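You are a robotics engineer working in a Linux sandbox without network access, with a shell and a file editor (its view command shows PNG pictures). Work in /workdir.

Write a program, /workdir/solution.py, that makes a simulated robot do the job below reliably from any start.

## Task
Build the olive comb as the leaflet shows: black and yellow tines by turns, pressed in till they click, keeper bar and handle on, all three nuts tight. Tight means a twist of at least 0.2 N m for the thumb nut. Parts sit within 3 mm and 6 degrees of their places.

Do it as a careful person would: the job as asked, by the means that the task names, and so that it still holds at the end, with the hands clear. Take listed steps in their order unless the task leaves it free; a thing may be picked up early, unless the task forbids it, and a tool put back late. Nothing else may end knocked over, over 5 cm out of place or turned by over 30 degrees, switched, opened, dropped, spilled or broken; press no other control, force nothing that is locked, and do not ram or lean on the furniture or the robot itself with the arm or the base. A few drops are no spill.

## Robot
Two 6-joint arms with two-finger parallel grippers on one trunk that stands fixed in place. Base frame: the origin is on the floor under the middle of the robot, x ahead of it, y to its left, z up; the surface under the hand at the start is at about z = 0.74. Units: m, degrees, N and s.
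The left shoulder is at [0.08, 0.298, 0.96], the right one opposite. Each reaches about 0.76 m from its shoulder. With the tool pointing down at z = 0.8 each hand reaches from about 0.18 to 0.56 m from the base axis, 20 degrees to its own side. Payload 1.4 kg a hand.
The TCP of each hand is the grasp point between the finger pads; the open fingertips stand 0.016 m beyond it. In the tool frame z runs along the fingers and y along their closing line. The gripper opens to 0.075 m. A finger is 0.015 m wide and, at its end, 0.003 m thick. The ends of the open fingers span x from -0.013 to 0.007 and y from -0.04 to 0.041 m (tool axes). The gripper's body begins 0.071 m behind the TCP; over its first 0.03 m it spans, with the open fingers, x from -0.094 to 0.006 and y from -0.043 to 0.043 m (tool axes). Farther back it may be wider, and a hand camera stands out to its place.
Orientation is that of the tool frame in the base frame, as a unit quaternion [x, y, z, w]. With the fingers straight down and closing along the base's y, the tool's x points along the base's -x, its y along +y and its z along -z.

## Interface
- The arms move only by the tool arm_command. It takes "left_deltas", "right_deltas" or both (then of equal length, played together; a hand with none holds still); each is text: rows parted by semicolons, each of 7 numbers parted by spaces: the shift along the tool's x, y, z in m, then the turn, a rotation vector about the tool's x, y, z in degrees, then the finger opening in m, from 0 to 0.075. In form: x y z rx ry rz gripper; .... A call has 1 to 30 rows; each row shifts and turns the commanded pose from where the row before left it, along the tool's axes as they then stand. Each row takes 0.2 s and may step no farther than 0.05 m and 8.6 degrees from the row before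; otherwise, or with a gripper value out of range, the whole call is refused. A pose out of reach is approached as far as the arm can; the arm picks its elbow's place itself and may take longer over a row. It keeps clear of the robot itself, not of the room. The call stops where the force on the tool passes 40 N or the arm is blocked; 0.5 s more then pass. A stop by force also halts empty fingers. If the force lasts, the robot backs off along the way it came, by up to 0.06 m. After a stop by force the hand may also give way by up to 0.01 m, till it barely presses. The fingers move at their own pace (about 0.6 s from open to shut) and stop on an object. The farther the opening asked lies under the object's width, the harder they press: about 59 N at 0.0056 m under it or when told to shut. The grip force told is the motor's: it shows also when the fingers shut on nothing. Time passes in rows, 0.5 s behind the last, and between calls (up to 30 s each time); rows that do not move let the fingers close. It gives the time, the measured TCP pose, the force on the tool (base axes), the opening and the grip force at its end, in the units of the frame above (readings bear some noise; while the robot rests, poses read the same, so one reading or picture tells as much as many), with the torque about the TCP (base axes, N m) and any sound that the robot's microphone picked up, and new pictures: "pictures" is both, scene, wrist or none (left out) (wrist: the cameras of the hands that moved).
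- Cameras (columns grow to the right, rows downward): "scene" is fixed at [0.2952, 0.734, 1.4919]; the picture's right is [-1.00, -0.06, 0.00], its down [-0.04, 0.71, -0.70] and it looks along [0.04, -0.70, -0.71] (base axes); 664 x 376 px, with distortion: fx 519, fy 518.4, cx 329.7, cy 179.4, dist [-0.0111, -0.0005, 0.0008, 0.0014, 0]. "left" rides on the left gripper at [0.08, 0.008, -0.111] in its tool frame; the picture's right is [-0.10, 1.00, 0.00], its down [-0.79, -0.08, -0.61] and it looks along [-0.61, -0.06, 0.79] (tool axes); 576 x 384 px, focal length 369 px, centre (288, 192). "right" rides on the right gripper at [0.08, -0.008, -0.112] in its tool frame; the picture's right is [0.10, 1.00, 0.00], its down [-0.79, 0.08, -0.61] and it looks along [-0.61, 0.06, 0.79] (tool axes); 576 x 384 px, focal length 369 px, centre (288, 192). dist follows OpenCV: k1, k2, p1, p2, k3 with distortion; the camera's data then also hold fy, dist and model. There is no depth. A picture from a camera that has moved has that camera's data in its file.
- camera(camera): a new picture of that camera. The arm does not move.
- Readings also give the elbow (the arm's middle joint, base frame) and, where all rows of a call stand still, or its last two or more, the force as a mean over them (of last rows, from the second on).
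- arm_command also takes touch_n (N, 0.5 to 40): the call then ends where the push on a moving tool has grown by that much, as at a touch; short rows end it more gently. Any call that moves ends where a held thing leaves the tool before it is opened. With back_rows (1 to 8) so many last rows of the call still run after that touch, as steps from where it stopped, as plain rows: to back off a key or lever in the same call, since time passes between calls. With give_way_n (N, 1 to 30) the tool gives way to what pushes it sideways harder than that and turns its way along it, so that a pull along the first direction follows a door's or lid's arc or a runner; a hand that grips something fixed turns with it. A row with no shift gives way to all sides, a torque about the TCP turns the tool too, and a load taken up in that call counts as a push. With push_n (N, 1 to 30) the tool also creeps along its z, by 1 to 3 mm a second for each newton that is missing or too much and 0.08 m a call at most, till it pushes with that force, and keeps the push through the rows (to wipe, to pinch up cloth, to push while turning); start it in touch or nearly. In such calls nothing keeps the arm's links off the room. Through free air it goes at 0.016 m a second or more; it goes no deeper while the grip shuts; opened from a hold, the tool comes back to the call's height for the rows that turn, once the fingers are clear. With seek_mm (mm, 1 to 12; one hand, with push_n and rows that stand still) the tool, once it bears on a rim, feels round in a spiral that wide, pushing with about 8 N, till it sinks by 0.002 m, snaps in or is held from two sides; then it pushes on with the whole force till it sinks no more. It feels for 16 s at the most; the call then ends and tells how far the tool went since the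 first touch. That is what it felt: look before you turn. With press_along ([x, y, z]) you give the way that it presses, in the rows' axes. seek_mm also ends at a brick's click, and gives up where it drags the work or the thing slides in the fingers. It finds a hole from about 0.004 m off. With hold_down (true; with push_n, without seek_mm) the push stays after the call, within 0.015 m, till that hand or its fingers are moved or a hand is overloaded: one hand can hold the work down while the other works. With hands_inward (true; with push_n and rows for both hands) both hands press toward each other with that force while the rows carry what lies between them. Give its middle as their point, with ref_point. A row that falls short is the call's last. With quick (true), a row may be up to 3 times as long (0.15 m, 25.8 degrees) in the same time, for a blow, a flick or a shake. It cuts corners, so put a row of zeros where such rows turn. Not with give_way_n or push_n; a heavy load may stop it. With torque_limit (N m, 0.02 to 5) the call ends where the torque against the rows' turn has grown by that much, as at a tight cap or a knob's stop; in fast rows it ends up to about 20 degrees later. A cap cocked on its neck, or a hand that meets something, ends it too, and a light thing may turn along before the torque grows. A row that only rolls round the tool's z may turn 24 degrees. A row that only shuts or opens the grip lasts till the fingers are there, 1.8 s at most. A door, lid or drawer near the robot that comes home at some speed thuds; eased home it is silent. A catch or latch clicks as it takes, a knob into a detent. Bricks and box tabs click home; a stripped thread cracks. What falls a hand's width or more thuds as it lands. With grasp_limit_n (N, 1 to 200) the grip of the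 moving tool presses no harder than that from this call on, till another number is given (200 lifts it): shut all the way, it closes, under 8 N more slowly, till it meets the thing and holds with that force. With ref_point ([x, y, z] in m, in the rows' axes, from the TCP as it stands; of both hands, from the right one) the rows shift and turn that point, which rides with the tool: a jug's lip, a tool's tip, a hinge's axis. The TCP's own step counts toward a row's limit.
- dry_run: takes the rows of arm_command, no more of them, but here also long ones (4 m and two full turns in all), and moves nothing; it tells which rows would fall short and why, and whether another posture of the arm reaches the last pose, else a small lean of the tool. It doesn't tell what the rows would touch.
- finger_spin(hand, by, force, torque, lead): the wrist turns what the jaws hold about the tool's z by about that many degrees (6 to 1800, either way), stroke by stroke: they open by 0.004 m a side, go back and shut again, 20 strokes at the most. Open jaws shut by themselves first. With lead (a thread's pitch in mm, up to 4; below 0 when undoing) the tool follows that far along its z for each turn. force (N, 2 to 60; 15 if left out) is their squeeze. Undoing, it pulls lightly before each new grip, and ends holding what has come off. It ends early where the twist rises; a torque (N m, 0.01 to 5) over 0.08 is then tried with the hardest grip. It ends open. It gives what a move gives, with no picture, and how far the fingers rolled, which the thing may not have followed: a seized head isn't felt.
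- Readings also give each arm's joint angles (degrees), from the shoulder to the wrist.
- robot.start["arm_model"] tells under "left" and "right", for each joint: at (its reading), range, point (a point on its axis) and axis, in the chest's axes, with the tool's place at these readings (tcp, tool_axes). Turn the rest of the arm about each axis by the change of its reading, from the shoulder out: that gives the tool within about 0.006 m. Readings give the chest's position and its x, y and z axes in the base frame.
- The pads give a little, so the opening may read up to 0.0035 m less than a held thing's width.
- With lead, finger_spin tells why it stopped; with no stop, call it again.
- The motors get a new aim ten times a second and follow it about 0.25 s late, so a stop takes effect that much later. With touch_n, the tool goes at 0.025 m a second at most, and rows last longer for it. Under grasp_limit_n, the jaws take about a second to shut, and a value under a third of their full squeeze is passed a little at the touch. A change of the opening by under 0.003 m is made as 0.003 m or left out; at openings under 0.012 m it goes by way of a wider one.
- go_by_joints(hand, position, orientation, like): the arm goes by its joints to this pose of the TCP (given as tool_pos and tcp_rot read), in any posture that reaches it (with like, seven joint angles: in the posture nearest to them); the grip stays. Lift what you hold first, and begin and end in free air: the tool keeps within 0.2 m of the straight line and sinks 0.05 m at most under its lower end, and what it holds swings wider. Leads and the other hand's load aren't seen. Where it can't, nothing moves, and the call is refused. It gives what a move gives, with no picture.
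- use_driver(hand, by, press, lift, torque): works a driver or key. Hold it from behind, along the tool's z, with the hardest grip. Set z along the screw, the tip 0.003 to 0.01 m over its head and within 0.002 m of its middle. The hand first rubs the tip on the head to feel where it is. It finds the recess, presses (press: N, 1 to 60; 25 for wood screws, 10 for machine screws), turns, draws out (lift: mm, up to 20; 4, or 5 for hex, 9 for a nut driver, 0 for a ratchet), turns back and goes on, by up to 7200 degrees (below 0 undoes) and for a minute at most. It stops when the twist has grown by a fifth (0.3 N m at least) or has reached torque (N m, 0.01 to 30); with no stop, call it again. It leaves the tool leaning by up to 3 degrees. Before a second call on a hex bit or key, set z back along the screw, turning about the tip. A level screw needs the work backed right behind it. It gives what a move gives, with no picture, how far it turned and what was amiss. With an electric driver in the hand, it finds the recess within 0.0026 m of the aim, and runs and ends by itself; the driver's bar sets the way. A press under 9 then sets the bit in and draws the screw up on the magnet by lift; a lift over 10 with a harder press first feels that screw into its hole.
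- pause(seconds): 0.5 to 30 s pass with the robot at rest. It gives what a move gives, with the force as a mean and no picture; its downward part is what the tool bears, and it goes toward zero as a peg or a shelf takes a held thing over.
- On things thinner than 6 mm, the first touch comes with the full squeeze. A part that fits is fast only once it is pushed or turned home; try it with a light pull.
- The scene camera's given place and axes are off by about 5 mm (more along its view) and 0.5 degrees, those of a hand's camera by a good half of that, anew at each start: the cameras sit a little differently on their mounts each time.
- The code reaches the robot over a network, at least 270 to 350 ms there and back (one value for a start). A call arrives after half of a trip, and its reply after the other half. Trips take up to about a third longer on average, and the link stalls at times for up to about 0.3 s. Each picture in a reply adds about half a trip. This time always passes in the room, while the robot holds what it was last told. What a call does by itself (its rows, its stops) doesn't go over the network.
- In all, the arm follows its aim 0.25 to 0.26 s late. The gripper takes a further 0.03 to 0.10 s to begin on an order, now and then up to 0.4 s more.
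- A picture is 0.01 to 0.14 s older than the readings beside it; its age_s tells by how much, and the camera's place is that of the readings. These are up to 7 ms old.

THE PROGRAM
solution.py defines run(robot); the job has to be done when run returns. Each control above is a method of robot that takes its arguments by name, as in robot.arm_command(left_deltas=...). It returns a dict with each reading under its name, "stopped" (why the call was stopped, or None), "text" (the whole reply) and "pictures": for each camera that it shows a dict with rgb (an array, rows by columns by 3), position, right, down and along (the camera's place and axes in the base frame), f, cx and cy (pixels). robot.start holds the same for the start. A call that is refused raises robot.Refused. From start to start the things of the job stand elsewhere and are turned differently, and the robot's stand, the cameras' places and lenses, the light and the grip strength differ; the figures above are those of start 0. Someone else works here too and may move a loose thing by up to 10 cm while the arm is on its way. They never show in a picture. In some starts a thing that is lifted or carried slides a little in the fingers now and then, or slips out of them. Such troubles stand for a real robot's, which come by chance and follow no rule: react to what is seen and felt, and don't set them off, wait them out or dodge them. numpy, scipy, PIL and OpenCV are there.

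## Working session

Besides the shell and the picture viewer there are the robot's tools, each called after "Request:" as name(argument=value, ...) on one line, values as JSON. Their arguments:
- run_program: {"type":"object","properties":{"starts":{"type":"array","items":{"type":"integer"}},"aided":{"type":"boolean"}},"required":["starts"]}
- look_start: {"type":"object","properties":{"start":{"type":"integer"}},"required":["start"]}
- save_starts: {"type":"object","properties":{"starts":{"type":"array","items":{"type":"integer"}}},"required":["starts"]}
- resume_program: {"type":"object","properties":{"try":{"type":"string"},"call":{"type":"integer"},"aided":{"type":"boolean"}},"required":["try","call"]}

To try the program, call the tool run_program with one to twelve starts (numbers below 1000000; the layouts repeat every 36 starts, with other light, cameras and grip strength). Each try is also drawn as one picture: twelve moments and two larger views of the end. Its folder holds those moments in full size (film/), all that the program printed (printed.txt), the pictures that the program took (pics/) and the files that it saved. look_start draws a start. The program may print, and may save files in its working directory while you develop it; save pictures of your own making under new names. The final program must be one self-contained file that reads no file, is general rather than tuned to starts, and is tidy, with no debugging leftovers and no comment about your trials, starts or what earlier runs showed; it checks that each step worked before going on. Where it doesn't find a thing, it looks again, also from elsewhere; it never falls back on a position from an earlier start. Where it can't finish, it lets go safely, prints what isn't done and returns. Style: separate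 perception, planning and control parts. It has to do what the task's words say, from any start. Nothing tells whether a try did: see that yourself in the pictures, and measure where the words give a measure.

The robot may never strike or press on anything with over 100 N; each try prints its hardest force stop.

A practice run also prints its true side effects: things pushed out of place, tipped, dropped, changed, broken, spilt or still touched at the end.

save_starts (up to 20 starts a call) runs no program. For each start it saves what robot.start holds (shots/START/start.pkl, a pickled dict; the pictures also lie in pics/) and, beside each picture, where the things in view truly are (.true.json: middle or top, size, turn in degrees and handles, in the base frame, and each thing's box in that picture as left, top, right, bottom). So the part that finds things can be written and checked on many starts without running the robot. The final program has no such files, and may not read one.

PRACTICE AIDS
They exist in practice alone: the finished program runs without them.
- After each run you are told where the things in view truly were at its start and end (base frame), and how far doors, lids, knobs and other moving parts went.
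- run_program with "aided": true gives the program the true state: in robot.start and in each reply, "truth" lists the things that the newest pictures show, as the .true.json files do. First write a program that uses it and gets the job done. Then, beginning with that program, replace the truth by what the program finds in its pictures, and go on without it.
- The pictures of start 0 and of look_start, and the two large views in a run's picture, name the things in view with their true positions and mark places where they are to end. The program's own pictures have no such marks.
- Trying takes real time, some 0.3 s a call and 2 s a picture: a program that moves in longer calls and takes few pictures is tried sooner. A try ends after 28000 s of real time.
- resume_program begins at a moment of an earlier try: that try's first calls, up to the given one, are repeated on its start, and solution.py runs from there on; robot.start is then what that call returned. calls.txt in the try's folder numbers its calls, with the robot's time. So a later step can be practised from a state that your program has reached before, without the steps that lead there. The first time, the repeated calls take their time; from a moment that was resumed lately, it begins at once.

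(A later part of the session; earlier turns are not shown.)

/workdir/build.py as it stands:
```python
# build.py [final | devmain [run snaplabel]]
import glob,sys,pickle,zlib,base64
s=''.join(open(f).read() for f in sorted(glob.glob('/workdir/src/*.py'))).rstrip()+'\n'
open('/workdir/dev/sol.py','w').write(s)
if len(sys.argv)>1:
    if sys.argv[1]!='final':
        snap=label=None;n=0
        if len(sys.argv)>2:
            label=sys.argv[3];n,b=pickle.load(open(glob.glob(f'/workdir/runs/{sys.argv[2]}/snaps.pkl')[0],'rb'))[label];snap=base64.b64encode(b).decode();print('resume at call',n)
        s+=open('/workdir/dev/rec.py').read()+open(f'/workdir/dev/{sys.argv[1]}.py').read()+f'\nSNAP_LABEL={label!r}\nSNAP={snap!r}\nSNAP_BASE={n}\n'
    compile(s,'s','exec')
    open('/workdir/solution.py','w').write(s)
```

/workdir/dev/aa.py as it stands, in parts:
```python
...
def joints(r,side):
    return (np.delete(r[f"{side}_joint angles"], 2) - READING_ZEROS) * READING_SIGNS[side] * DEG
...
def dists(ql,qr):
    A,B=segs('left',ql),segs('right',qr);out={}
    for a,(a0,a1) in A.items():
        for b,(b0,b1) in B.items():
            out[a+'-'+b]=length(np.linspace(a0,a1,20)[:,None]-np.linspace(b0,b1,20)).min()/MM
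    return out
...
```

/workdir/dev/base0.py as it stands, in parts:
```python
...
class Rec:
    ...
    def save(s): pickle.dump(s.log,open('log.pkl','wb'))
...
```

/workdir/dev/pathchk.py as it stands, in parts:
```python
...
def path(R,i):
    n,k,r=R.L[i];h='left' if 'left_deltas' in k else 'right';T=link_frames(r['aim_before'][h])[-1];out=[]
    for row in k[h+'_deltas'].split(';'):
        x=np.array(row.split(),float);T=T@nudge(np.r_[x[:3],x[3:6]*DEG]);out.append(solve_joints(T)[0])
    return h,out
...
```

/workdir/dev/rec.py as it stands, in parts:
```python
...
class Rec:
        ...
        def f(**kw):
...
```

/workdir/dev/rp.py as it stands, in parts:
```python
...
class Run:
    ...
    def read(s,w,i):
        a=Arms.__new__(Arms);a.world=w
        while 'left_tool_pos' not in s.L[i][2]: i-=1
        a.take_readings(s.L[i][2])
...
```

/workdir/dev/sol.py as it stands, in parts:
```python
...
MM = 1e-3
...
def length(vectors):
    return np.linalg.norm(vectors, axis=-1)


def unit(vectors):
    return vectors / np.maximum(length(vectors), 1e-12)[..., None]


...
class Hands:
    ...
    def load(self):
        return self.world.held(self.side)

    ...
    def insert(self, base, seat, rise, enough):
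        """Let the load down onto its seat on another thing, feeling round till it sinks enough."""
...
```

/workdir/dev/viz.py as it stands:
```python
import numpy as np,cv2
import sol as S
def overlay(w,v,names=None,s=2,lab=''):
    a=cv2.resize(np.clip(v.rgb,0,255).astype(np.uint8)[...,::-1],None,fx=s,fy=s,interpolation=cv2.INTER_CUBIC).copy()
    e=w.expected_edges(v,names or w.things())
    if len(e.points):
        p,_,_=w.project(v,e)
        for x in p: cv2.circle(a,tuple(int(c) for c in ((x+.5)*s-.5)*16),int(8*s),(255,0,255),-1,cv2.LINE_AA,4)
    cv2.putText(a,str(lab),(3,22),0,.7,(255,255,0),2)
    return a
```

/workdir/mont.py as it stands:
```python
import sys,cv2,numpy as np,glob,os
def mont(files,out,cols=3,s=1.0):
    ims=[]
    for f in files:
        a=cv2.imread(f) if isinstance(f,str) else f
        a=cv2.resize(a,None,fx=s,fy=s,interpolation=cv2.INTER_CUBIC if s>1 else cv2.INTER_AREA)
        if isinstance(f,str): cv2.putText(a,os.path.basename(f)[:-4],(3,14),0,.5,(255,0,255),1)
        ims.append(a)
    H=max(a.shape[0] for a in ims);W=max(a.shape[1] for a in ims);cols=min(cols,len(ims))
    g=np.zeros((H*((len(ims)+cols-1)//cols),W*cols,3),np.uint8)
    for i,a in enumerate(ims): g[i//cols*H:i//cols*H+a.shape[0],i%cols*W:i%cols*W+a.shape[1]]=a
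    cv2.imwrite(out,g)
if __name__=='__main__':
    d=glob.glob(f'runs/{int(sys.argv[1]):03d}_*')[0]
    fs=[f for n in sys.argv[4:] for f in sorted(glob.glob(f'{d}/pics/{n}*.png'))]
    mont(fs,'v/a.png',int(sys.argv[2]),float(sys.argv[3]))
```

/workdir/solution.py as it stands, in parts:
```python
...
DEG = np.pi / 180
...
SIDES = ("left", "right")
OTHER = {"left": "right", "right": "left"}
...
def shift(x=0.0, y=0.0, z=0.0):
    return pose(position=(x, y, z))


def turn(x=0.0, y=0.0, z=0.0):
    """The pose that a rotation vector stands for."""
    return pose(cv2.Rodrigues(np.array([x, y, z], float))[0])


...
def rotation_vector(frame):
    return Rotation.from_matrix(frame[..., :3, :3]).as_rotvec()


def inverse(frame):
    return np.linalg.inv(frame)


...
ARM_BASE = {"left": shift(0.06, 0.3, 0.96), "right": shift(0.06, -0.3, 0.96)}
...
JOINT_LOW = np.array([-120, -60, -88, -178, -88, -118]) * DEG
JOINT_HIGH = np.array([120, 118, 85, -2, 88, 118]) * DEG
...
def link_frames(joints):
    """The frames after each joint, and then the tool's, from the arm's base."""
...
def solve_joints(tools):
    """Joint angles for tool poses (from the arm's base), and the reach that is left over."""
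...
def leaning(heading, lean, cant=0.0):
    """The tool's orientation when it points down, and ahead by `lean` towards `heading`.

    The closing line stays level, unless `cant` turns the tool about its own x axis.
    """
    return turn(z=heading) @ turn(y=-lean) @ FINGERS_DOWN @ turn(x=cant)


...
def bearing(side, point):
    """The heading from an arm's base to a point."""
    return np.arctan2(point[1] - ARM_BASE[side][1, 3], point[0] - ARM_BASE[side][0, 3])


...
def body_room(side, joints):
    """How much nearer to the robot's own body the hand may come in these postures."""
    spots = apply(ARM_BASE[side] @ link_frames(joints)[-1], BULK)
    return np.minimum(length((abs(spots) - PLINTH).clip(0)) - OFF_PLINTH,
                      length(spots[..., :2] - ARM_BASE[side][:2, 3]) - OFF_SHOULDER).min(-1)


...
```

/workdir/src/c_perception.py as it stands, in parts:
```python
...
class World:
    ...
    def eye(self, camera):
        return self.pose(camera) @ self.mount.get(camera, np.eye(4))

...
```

```bash
cd /workdir && export OMP_NUM_THREADS=1 && cat > dev/hy.py <<'EOF'
import sys; sys.path.insert(0,'dev')
from rp import *
for d in sorted(glob.glob(f'/workdir/runs/{sys.argv[1]}*')):
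    R=Run(os.path.basename(d)); lines=open(d+'/out.txt').read().split('\n')
    marks=[(int(l[1:].split()[0]),l.split('SNAP ')[1].strip()) for l in lines if 'SNAP' in l and 'trouble' not in l]+[(10**6,'')]
    for k,((a,nut),(b,_)) in enumerate(zip(marks,marks[1:])):
        if not nut.startswith('nut') or (len(sys.argv)>2 and marks[k-1][1]!='handle'): continue
        ev=[]
        for l in lines:
            if not l.startswith('['): continue
            i=int(l[1:].split()[0])
            if a<=i<b:
                if '< wring' in l: ev.append((i,'W%d'%(100*float(l.split()[-1]))))
                if 'torque grew' in l: ev.append((i,'S'))
                if 'TROUBLE' in l: ev.append((i,'!'))
                if '> move head' in l: ev.append((i+.5,'MOVE'))
        last=None;pos=[]
        for i in R.P:
            if a<=i<=b:
                H=[t for t in R.L[i][2].get('truth') or [] if t['name']=='comb head']
                if H: pos.append(H[0]['centre'][:2])
                if H and H[0]['yaw']!=last: last=H[0]['yaw'];ev.append((i,'%d'%last))
        if pos: print(d.split('start')[1],nut[-1],np.round((np.array(pos[-1])-pos[0])/MM),' '.join(e[1] for e in sorted(ev)))
EOF
python3 dev/hy.py 038 | cut -c1-220
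```

```text
360 1 [-13.   9.] -92 -93 -94 -95 -96 -97 -98 -99 S W23 -98 W26 -97 W33
360 2 [-9.  5.] -97 -98 -97 -96 S W27 -97 W45 W30 -96 W38
360 1 [-4.  1.] -96 S -97 W58 -98 W47 -99
360 3 [-16. -90.] -99 ! ! ! ! -98 S -102 W-2 S -99 W6 S W7 -100 S -102 W5 S -104 W4 S -107 W0 S W0 S ! -110 -111 S -113 W3 S -116 W5 S ! -119 S -120 W32 ! ! -125 MOVE -120 W-1 -118 S ! -124 S -127 W22 ! -129 W30 ! -130 W
363 3 [-2.  0.] -59 -58 -59 -60 -61 S -60 W48 -58 W42 -60
363 2 [ 15. -91.] -60 MOVE -70 S -71 W24 W38 -72 W42 W43 -73
363 3 [-1. -3.] -73 S -71 W30 W23 W32 -72
363 1 [-1.  1.] -72 -73 S W27 -72 W47 W46 -73 W36
364 1 [ 0. -2.] -60 -61 -62 S -61 W22 -60 W21 -59 W39
364 3 [-1.  3.] -59 -58 -57 S W22 -56 W25 W41 -58 W51 -59
364 1 [-4.  0.] -59 S -58 W45 W27 -59 W38
364 2 [2. 4.] -59 ! -60 -61 S -63 ! S -59 W37 -62 W35 -61 W31 -62 W36 -61
366 2 [-10.   8.] 102 101 100 99 S W23 98 W22 100 W30 W38
366 1 [-10.   2.] 100 99 98 S 96 W28 97 W26 W32 98 W37 97
366 2 [-6. 11.] 97 MOVE -120 MOVE -100 S W44 W50 -103
366 3 [-6.  1.] -102 -103 S -107 W24 W32 -108 W39 W57 -107
367 1 [-11.   6.] -99 -100 -101 -102 -103 -104 -105 S -104 W22 W29 -105 W38
367 3 [ 14. -10.] -105 MOVE ! -104 MOVE -90 -89 S W26 -88 W37 W41 -87 W28 W36
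367 1 [-5.  1.] -87 S -85 W31 -87 W29 -88 W36 -87
367 2 [  0. -97.] -87 -88 S -92 W31 -91 ! MOVE -100 W21 ! W24 -102 W36 -101
370 1 [-12.   1.] -99 -100 -101 -102 -103 -104 S -103 W13 -102 S W21 -104 W26 -105 W36 -106
370 2 [ 53. -13.] -106 MOVE -91 -90 -89 -88 -87 S W33 W30 -88 W45 W43
370 1 [-4.  2.] -88 S W50 W29 -89 W26 -90 W39 -91
370 3 [-11.  -6.] -30 -31 -32 -33 -34 -35 S W26 -38 W25 -36 W40 -38 W34 -37
371 1 [14.  0.] -59 -60 -59 -58 S W27 -57 W30 W24 -56 W31 -57 W28 -56 W33 -55
371 3 [  7. -48.] -55 MOVE -80 -79 -78 -77 -76 S -77 W28 W33 W52 W49
371 1 [-3.  2.] -77 S -76 W44 -77 W42 -81
371 2 [ 3. -9.] -80 ! ! -81 ! S -79 W39 W56 ! -83 W33 -86 ! ! W27 W60 -89
372 2 [-13.  13.] -60 -61 -62 -63 -65 S -66 W21 -65 W34 -64
372 1 [-13. -40.] -64 MOVE -80 -79 -78 S -79 W18 -78 W39 -79 W35 W46 -80
372 2 [ 38. -90.] -80 MOVE -100 S W25 -101 W32 -102
372 3 [ 2. -6.] -102 ! S ! -106 S -105 W45 -107 W36 -110 W39 ! -114 W58 -118
373 3 [-11.  19.] -89 -90 -91 -92 -93 -94 -95 -97 S -98 W50 W47 -97
373 2 [0. 0.] ! ! ! ! ! ! ! ! ! ! ! ! -97
376 3 [-4.  4.] -70 -71 -72 S W25 -71 W33 -70
376 2 [-8.  4.] -70 -71 -70 -69 S -71 W19 W21 -70 W30 -71 W32 -72
376 3 [-5.  0.] -72 S -71 W34 W27 -72 W33 -73
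376 1 [-1.  6.] -73 ! -74 -75 S W22 -74 W30 W36 W39 -76
377 2 [0. 0.] ! ! ! ! ! ! ! ! ! ! ! ! -101
379 1 [-8. 28.] -100 -102 -104 -106 -107 -108 -109 S -110 W30 -109 W26 W36 -110
379 2 [-1. 18.] -110 -109 S -112 W49 -111 W36 -112 W51 -113 W56 -112
379 1 [1. 6.] -112 S -113 W41 -114 W28 W30 -115 W36 -117
379 3 [-65.  14.] -117 -118 -120 S ! -124 ! MOVE -130 S -133 W45 ! ! ! ! ! MOVE ! MOVE ! MOVE ! MOVE ! MOVE !
```

```bash
cd /workdir && export OMP_NUM_THREADS=1 && grep -n "HOLD_DOWN =\|^TIGHT" src_v*/g_job.py; for r in 015 018 019 021; do echo $r; for d in runs/${r}_*; do [ -f $d/log.pkl ] && python3 dev/hy.py $(basename $d) h 2>/dev/null | cut -c1-160; done; done
```

```text
src_v1/g_job.py:243:HOLD_DOWN = 15          # keeps the comb from turning along on the table
src_v2/g_job.py:314:TIGHT = 0.32            # N m as they are read, which is with the wrist's friction
src_v2/g_job.py:316:HOLD_DOWN = 10          # N that keep the comb from swerving under the hand that wrings
src_v3/g_job.py:323:TIGHT = 0.32            # N m as they are read, which is with the wrist's friction
src_v3/g_job.py:325:HOLD_DOWN = 10          # N that keep the comb from swerving under the hand that wrings
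src_v4/g_job.py:325:TIGHT = 0.32            # N m as they are read, which is with the wrist's friction
src_v4/g_job.py:327:HOLD_DOWN = 10          # N that keep the comb from swerving under the hand that wrings
src_v5_holdpart/g_job.py:325:TIGHT = 0.32            # N m as they are read, which is with the wrist's friction
src_v5_holdpart/g_job.py:327:HOLD_DOWN = 10          # N that keep the comb from swerving under the hand that wrings
src_v6/g_job.py:325:TIGHT = 0.32            # N m as they are read, which is with the wrist's friction
src_v6/g_job.py:328:HOLD_DOWN = 8           # N with which the fingertips keep the clamped part down
015
018
47 3 [-37. -26.] -105 -106 -107 S -105 -107 -108 -114 -121 -128 -135 -143 -150 -153
54 2 [-11.   5.] 150 S 152 151 150 147 145
60 2 [ 0. 13.] 92 93 92 S 93 92 89 83 76 74
019
021
```

```bash
cd /workdir && export OMP_NUM_THREADS=1 && cat > dev/x9.py <<'EOF'
def probes(n, seed=0):
    rng = np.random.default_rng(seed); U = rng.uniform
    def ok(side, tools):
        q, spare = solve_joints(inverse(ARM_BASE[side]) @ tools)
        return (spare > .008).all() and (q > JOINT_LOW + .03).all() and (q < JOINT_HIGH - .03).all() and body_room(side, q).min() > .01, q
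    while n:
        s = SIDES[rng.integers(2)]; o = OTHER[s]
        P = np.array([U(.33, .58), U(-.2, .2), U(.79, .85)])
        post = shift(*P) @ leaning(bearing(s, P) + U(-70, 70) * DEG, U(0, 62) * DEG) @ turn(z=rng.choice([0, 0, 0, 0, 1, -1]) * U(0, np.pi / 2))
        a = np.sign(ARM_BASE[o][1, 3]) * np.pi / 2 + U(-85, 85) * DEG; u = np.array([np.cos(a), np.sin(a), 0])
        N = P + .16 * u; N[2] = U(.776, .87)
        T = shift(*N) @ leaning(bearing(o, N) + U(-115, 115) * DEG, rng.choice([0, U(-10, 30)]) * DEG)
        line = np.array([shift(*(u * d)) @ T for d in np.linspace(.12, -.1, 12)])
        (g1, q1), (g2, q2) = ok(s, post[None]), ok(o, line)
        if g1 and g2:
            n -= 1; yield s, q1[0], q2
def main(job, rec, label):
    w = job.world; out = []; t0 = _time.time()
    for s, q1, q2 in probes(1500):
        o = OTHER[s]; kw = {}
        paths = {s: np.vstack([np.linspace(w.joints[s], q1, 7), [q1] * 11]), o: np.vstack([np.linspace(w.joints[o], q2[0], 7), q2[1:]])}
        for h, p in paths.items():
            T = link_frames(p)[-1]; st = inverse(T[:-1]) @ T[1:]
            kw[h + '_deltas'] = '; '.join(' '.join('%.5f' % v for v in (*r, .036 if h == o else .01)) for r in np.c_[st[:, :3, 3], rotation_vector(st) / DEG])
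        try: text = rec.robot.dry_run(**kw)['text']
        except rec.Refused as e: text = 'REFUSED ' + str(e)
        out.append((s, q1, q2, text))
        if _time.time() - t0 > 1500: break
    pickle.dump(out, open('probes.pkl', 'wb')); print(len(out), _time.time() - t0, out[0][3][:300])
EOF
python3 build.py x9; python3 -c "
import solution as S,time;t=time.time();print(len(list(S.probes(100))),time.time()-t)"
```

```text
100 0.4576992988586426
```

Request:
run_program(starts=[1], aided=true)

```text
start 1: the program ran to its end; ended at 513 s after 1500 calls; force stops 0; side effects: none; picture: runs/039_start1/film.png
truly, at the start (base frame, m): comb head middle [0.479, -0.089, 0.767], turned -83.0 degrees; keeper bar middle [0.286, -0.366, 0.746], turned -92.0 degrees; comb handle middle [0.346, -0.244, 0.753], turned 2.0 degrees; long tine middle [0.382, 0.329, 0.794], turned -60.0 degrees; long tine middle [0.4, 0.298, 0.794], turned -60.0 degrees; long tine middle [0.418, 0.266, 0.794], turned -60.0 degrees; long tine middle [0.436, 0.235, 0.794], turned -60.0 degrees; long tine middle [0.453, 0.204, 0.794], turned -60.0 degrees; long tine middle [0.471, 0.173, 0.794], turned -60.0 degrees; short tine middle [0.349, 0.29, 0.783], turned -60.0 degrees; short tine middle [0.367, 0.258, 0.783], turned -60.0 degrees; short tine middle [0.385, 0.227, 0.783], turned -60.0 degrees; short tine middle [0.403, 0.196, 0.783], turned -60.0 degrees; short tine middle [0.421, 0.165, 0.783], turned -60.0 degrees; thumb nut middle [0.608, -0.266, 0.748], turned -78.0 degrees; thumb nut middle [0.402, -0.412, 0.748], turned -49.0 degrees
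truly, at the end (base frame, m): comb head middle [0.479, -0.089, 0.767], turned -83.0 degrees; keeper bar middle [0.286, -0.366, 0.746], turned -92.0 degrees; comb handle middle [0.346, -0.244, 0.753], turned 2.0 degrees; long tine middle [0.382, 0.329, 0.794], turned -60.0 degrees; long tine middle [0.4, 0.298, 0.794], turned -60.0 degrees; long tine middle [0.418, 0.266, 0.794], turned -60.0 degrees; long tine middle [0.436, 0.235, 0.794], turned -60.0 degrees; long tine middle [0.453, 0.204, 0.794], turned -60.0 degrees; long tine middle [0.471, 0.173, 0.794], turned -60.0 degrees; short tine middle [0.349, 0.29, 0.783], turned -60.0 degrees; short tine middle [0.367, 0.258, 0.783], turned -60.0 degrees; short tine middle [0.385, 0.227, 0.783], turned -60.0 degrees; short tine middle [0.403, 0.196, 0.783], turned -60.0 degrees; short tine middle [0.421, 0.165, 0.783], turned -60.0 degrees; thumb nut middle [0.608, -0.266, 0.748], turned -78.0 degrees; thumb nut middle [0.402, -0.412, 0.748], turned -49.0 degrees
1500 476.5559711456299 left hand would fall short: row 16, 17 (row 16: the arm would meet the other arm; short by 0.019 m and 0.0 degrees; another posture of the arm reaches the last pose)
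```

```bash
cd /workdir && export OMP_NUM_THREADS=1 && cat > dev/aa2.py <<'EOF'
import sys; sys.path.insert(0,'dev')
from rp import *
import re,collections
from aa import dists
D=pickle.load(open('runs/039_start1/probes.pkl','rb'));C=collections.Counter();B=[]
for s,q1,q2,text in D:
    m=re.findall(r'(left|right) hand would fall short: row [\d, ]+\(row (\d+): ([^;]*); short by ([\d.]+) m and ([\d.]+)',text)
    if len(m)==1 and m[0][0]!=s and int(m[0][1])>6 and 'other arm' in m[0][2]:
        k=int(m[0][1])-6; f=float(m[0][3])/.02; q=q2[k]+(q2[k-1]-q2[k])*f; C['f%.0f'%(f*20)]+=1
        B.append((q1,q) if s=='left' else (q,q1))
    else: C[str([(a[2],int(a[1])>6) for a in m])]+=1
print(C);B=np.array(B);np.save('dev/bound.npy',B)
by=collections.defaultdict(list)
for ql,qr in B:
    x=dists(ql,qr);k=min(x,key=x.get);by['-'.join(sorted(k.split('-')))].append(x[k])
for k,v in by.items(): print(k,len(v),np.percentile(v,[0,10,50,90,100]).round())
EOF
python3 dev/aa2.py
```

```text
Counter({'[]': 437, 'f10': 74, 'f20': 70, 'f9': 67, 'f14': 67, 'f5': 66, 'f4': 64, 'f15': 62, 'f6': 61, 'f11': 58, 'f19': 57, 'f16': 51, 'f17': 51, 'f21': 49, 'f22': 45, 'f18': 45, 'f7': 42, 'f8': 35, 'f12': 33, 'f23': 33, 'f13': 31, "[('the arm would meet the other arm', False), ('the arm would meet the other arm', True)]": 1, "[('the arm would meet the other arm', True), ('the arm would meet the other arm', False)]": 1})
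fing-fing 109 [ 38.  61.  77. 108. 144.]
body-fing 208 [ 41.  59.  88. 116. 162.]
cam-cam 112 [  3.  22.  57. 100. 142.]
body-body 243 [ 42.  81. 113. 135. 156.]
body-wrist 23 [115. 117. 132. 146. 157.]
cam-wrist 33 [ 39.  46.  64. 112. 129.]
body-cam 250 [  8.  28.  76. 125. 153.]
body-fore 1 [145. 145. 145. 145. 145.]
fore-wrist 9 [107. 127. 137. 148. 149.]
cam-fing 60 [  2.  24.  81. 117. 135.]
fore-fore 5 [ 93. 101. 116. 128. 134.]
wrist-wrist 8 [125. 125. 131. 150. 158.]
```

```bash
cd /workdir && export OMP_NUM_THREADS=1 && cat > dev/aa3.py <<'EOF'
import sys; sys.path.insert(0,'dev')
from rp import *
from scipy.optimize import least_squares
B=np.load('dev/bound.npy')
F=[np.moveaxis(ARM_BASE[s]@link_frames(B[:,i]),0,1) for i,s in enumerate(SIDES)]
init=[(2,245,0,60,40),(2,180,0,60,35),(3,0,0,-40,40),(3,50,0,-74,40),(6,-44,0,-166,40),(6,-44,0,-120,45),(6,-44,40,-85,45),(6,-44,-40,-85,45),(6,-75,0,-80,40),(6,-10,0,-80,40),(6,-30,20,-45,35),(6,-30,-20,-45,35),(6,0,0,0,20)]
def model(fr,p):
    p=p.reshape(-1,4);c=[np.einsum('nkij,kj->nki',f[:,fr,:3,:3],p[:,:3])+f[:,fr,:3,3]/MM for f in F]
    v=c[0][:,:,None]-c[1][:,None];d=(length(v)-p[:,3][:,None]-p[:,3]).reshape(len(B),-1);k=d.argmin(1);i,j=np.divmod(k,len(fr));n=np.arange(len(B))
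    u=unit(v[n,i,j]);J=np.zeros((len(B),len(fr),4))
    J[n,i,:3]+=np.einsum('ni,nij->nj',u,F[0][n,fr[i],:3,:3]);J[n,j,:3]-=np.einsum('ni,nij->nj',u,F[1][n,fr[j],:3,:3]);J[n,i,3]-=1;J[n,j,3]-=1
    return d[n,k],J.reshape(len(B),-1),np.r_[i,j]
def fit(init,seed):
    rng=np.random.default_rng(seed);fr=np.array([a[0] for a in init]);p0=np.array([a[1:] for a in init],float).ravel();p0+=rng.normal(size=len(p0))*8*(seed>0)
    r=least_squares(lambda p:np.r_[model(fr,p)[0],.05*(p-p0)],p0,lambda p:np.vstack([model(fr,p)[1],.05*np.eye(len(p0))]),loss='soft_l1',f_scale=2,max_nfev=150)
    return r.cost,fr,r.x
if __name__=='__main__':
  for c,fr,p in sorted([fit(init,s) for s in range(8)],key=lambda x:x[0])[:2]:
    d,_,use=model(fr,p);print(c,d.std(),np.percentile(d,[0,1,10,50,90,99,100]))
    print(np.c_[fr,p.reshape(-1,4).round(),np.bincount(use,minlength=len(fr))])
EOF
python3 dev/aa3.py
```

```text
Traceback (most recent call last):
  File "/workdir/dev/aa3.py", line 18, in <module>
    for c,fr,p in sorted([fit(init,s) for s in range(8)],key=lambda x:x[0])[:2]:
                          ~~~^^^^^^^^
  File "/workdir/dev/aa3.py", line 15, in fit
    r=least_squares(lambda p:np.r_[model(fr,p)[0],.05*(p-p0)],p0,lambda p:np.vstack([model(fr,p)[1],.05*np.eye(len(p0))]),loss='soft_l1',f_scale=2,max_nfev=150)
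  File "/workdir/dev/aa3.py", line 15, in <lambda>
    r=least_squares(lambda p:np.r_[model(fr,p)[0],.05*(p-p0)],p0,lambda p:np.vstack([model(fr,p)[1],.05*np.eye(len(p0))]),loss='soft_l1',f_scale=2,max_nfev=150)
                                   ~~~~~^^^^^^
  File "/workdir/dev/aa3.py", line 8, in model
    p=p.reshape(-1,4);c=[np.einsum('nkij,kj->nki',f[:,fr,:3,:3],p[:,:3])+f[:,fr,:3,3]/MM for f in F]
                         ~~~~~~~~~~~~~~~~~~~~~~~~~~~~~~~~~~~~~~~~~~~~~~~^~~~~~~~~~~~~~~~
ValueError: operands could not be broadcast together with shapes (1061,13,3) (13,1061,3) 
```

```bash
cd /workdir && export OMP_NUM_THREADS=1 && sed -i 's/+f\[:,fr,:3,3\]\/MM/+f[:,fr][...,:3,3]\/MM/' dev/aa3.py && python3 dev/aa3.py 2>&1 | tail -32
```

```text
3838.3476292962437 4.072530907399448 [-19.97  -7.68  -4.02  -0.05   5.23  12.86  30.99]
[[   2.  248.    7.   63.   30.    0.]
 [   2.  254.   -0.   57.   51.  260.]
 [   3.   67.    0.  -56.   33.  342.]
 [   3.   70.   -0.  -79.   33.  868.]
 [   6.  -45.   -1. -154.   33.  247.]
 [   6.   88.    0. -122.   11.  108.]
 [   6.  -86.   53.  -60.   11.   89.]
 [   6.  -89.  -61.  -62.    5.   59.]
 [   6.  -97.   -9.  -92.    6.   67.]
 [   6.   26.  -58.  -62.    3.   12.]
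 [   6.  -41.  -30.  -47.  -17.    0.]
 [   6.  -46.  -30.  -35.   -8.    6.]
 [   6.    2.    2.    7.   32.   64.]]
4209.417032260997 4.455054880611061 [-21.07  -9.15  -4.54  -0.02   5.27  12.2   53.17]
[[   2.  271.    1.   47.   44.  107.]
 [   2.  201.   -2.   26.   22.    7.]
 [   3.    5.   -0.   -3.   51.  145.]
 [   3.   67.    0.  -75.   36. 1157.]
 [   6.  -44.   -1. -179.   34.   61.]
 [   6.  -92.  -53.  -72.    8.  112.]
 [   6.    1.   75.  -84.    1.   13.]
 [   6.  -41.   -2. -151.   30.   78.]
 [   6.  -92.   15. -103.    6.   50.]
 [   6.  -48.   -0. -154.   32.  144.]
 [   6.  -85.   57.  -61.   10.   91.]
 [   6.   90.   -1. -123.    9.  106.]
 [   6.    1.    1.    4.   32.   51.]]
```

```bash
cd /workdir && export OMP_NUM_THREADS=1 && cat > dev/aa4.py <<'EOF'
from aa3 import *
from scipy.optimize import minimize
def full(x):
    a=x.reshape(-1,3);rows=[(a[i,0],0,a[i,1],a[i,2]) for i in range(6)]
    return np.array(rows+[(a[6,0],s*a[7,0],a[6,1],a[6,2]) for s in (1,-1)]).ravel()
fr=np.array([3,3,6,6,6,6,6,6])
x=np.array([5,-3,51, 69,-68,38, -44,-150,33, 88,-122,20, -5,-10,32, -40,-75,55, -75,-68,25, 45,0,0.])
def loss(x):
    d=model(fr,full(x))[0];return np.where(d>0,20*d,-d).mean()+max(0,20-x[11])
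for _ in range(3): x=minimize(loss,x,method='Powell',options=dict(maxfev=2500)).x
p=full(x).round();d,_,use=model(fr,p);print(np.percentile(d,[0,1,10,50,90,99,100]));print(np.c_[fr,p.reshape(-1,4),np.bincount(use,minlength=len(fr))])
import aa3
D=pickle.load(open('dev/aa.pkl','rb'));aa3.B=np.array([(a[3],a[4]) for a in D]);aa3.F=[np.moveaxis(ARM_BASE[s]@link_frames(aa3.B[:,i]),0,1) for i,s in enumerate(SIDES)]
d=model(fr,p)[0];hit=np.array([a[2] for a in D]);print('hit',np.sort(d[hit]).round());print('ok',np.percentile(d[~hit],[0,.1,1,5,10,25,50]))
EOF
cd dev && python3 -c "
import os,sys;sys.path.insert(0,'/workdir/dev');os.chdir('/workdir');exec(open('dev/aa4.py').read())"
```

```text
[-37.74 -28.55 -16.88  -8.56  -1.79   4.32  36.61]
[[   3.   -2.    0.   -8.   52.  190.]
 [   3.   73.    0.  -75.   38. 1010.]
 [   6.  -46.    0. -160.   37.  263.]
 [   6.   75.    0. -126.   22.  160.]
 [   6.    7.    0.   45.    7.    1.]
 [   6.  -36.    0.  -89. -140.    0.]
 [   6.  -83.   44.  -70.   23.  250.]
 [   6.  -83.  -44.  -70.   23.  248.]]
hit [-5. -5. -4. -4. -4. -4. -4. -4. -3. -3. -3. -3. -3. -3. -3. -3. -3. -3. -3. -3. -2. -2. -2. -2. -2. -2. -2. -2. -1. -1. -1.  1.  1.  1.  1.  1.  2.  2.  2.  2.  3.  3.  3.  3.  3.  3.  3.  4.  4.
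  6.  6.  8.  8. 12. 12. 12. 12. 12. 12. 12. 12. 12. 12.]
ok [-17.69  -9.59  -0.03  14.16  21.93  49.49  96.12]
```

```bash
cd /workdir && export OMP_NUM_THREADS=1 && cat > /tmp/a.py <<'EOF'
import sys; sys.path.insert(0,'dev')
from rp import *
for run in ('038_start367','018_start47'):
    L=[x for x in Run(run).L if x[0]=='arm_command'];n=0
    for a,b,c in zip(L,L[1:],L[2:]):
        if b[2]['stopped'] and n<5:
            n+=1;o='left' if 'right_deltas' in b[1] else 'right'
            print(b[2]['stopped'][:150]);print('   ',[x[2][o+'_contact_force'] for x in (a,b,c)])
EOF
python3 /tmp/a.py; diff <(sed -n '/def play/,/def mind_load/p' src/f_control.py) <(sed -n '/def play/,/def mind_load/p' src_v5_holdpart/f_control.py)
```

```text
stopped in row 7 (right hand): the torque grew by the amount asked; the commanded pose is now the measured one
    [[-0.4, 0.8, 1.0], [-0.2, 1.4, -0.7], [-0.8, -0.3, -0.5]]
stopped in row 7 (right hand): the held thing left the tool; the commanded pose is now the measured one
    [[2.1, 0.8, 0.6], [0.2, 0.0, -0.9], [0.7, 0.3, 0.4]]
stopped in row 8 (left hand): the torque grew by the amount asked; the commanded pose is now the measured one
    [[-0.2, 0.3, 1.0], [-0.1, 0.6, -0.1], [0.7, 0.9, -0.3]]
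stopped in row 2 (right hand): the torque grew by the amount asked; the commanded pose is now the measured one
    [[-0.4, 0.6, 1.4], [-2.8, 0.7, -0.3], [1.2, -0.2, 0.4]]
stopped in row 5 (right hand): the torque grew by the amount asked; the commanded pose is now the measured one
    [[0.8, 0.6, 0.9], [0.1, -1.0, 0.2], [0.3, -0.3, 0.4]]
stopped in row 10 (right hand): the torque grew by the amount asked; the commanded pose is now the measured one
    [[0.8, 0.2, -0.9], [-0.5, 0.0, -0.1], [0.6, -1.4, -0.2]]
stopped in row 4 (right hand): the torque grew by the amount asked; the commanded pose is now the measured one
    [[-0.3, -0.5, 0.0], [-1.6, -1.6, 0.3], [0.8, -0.1, -0.2]]
```

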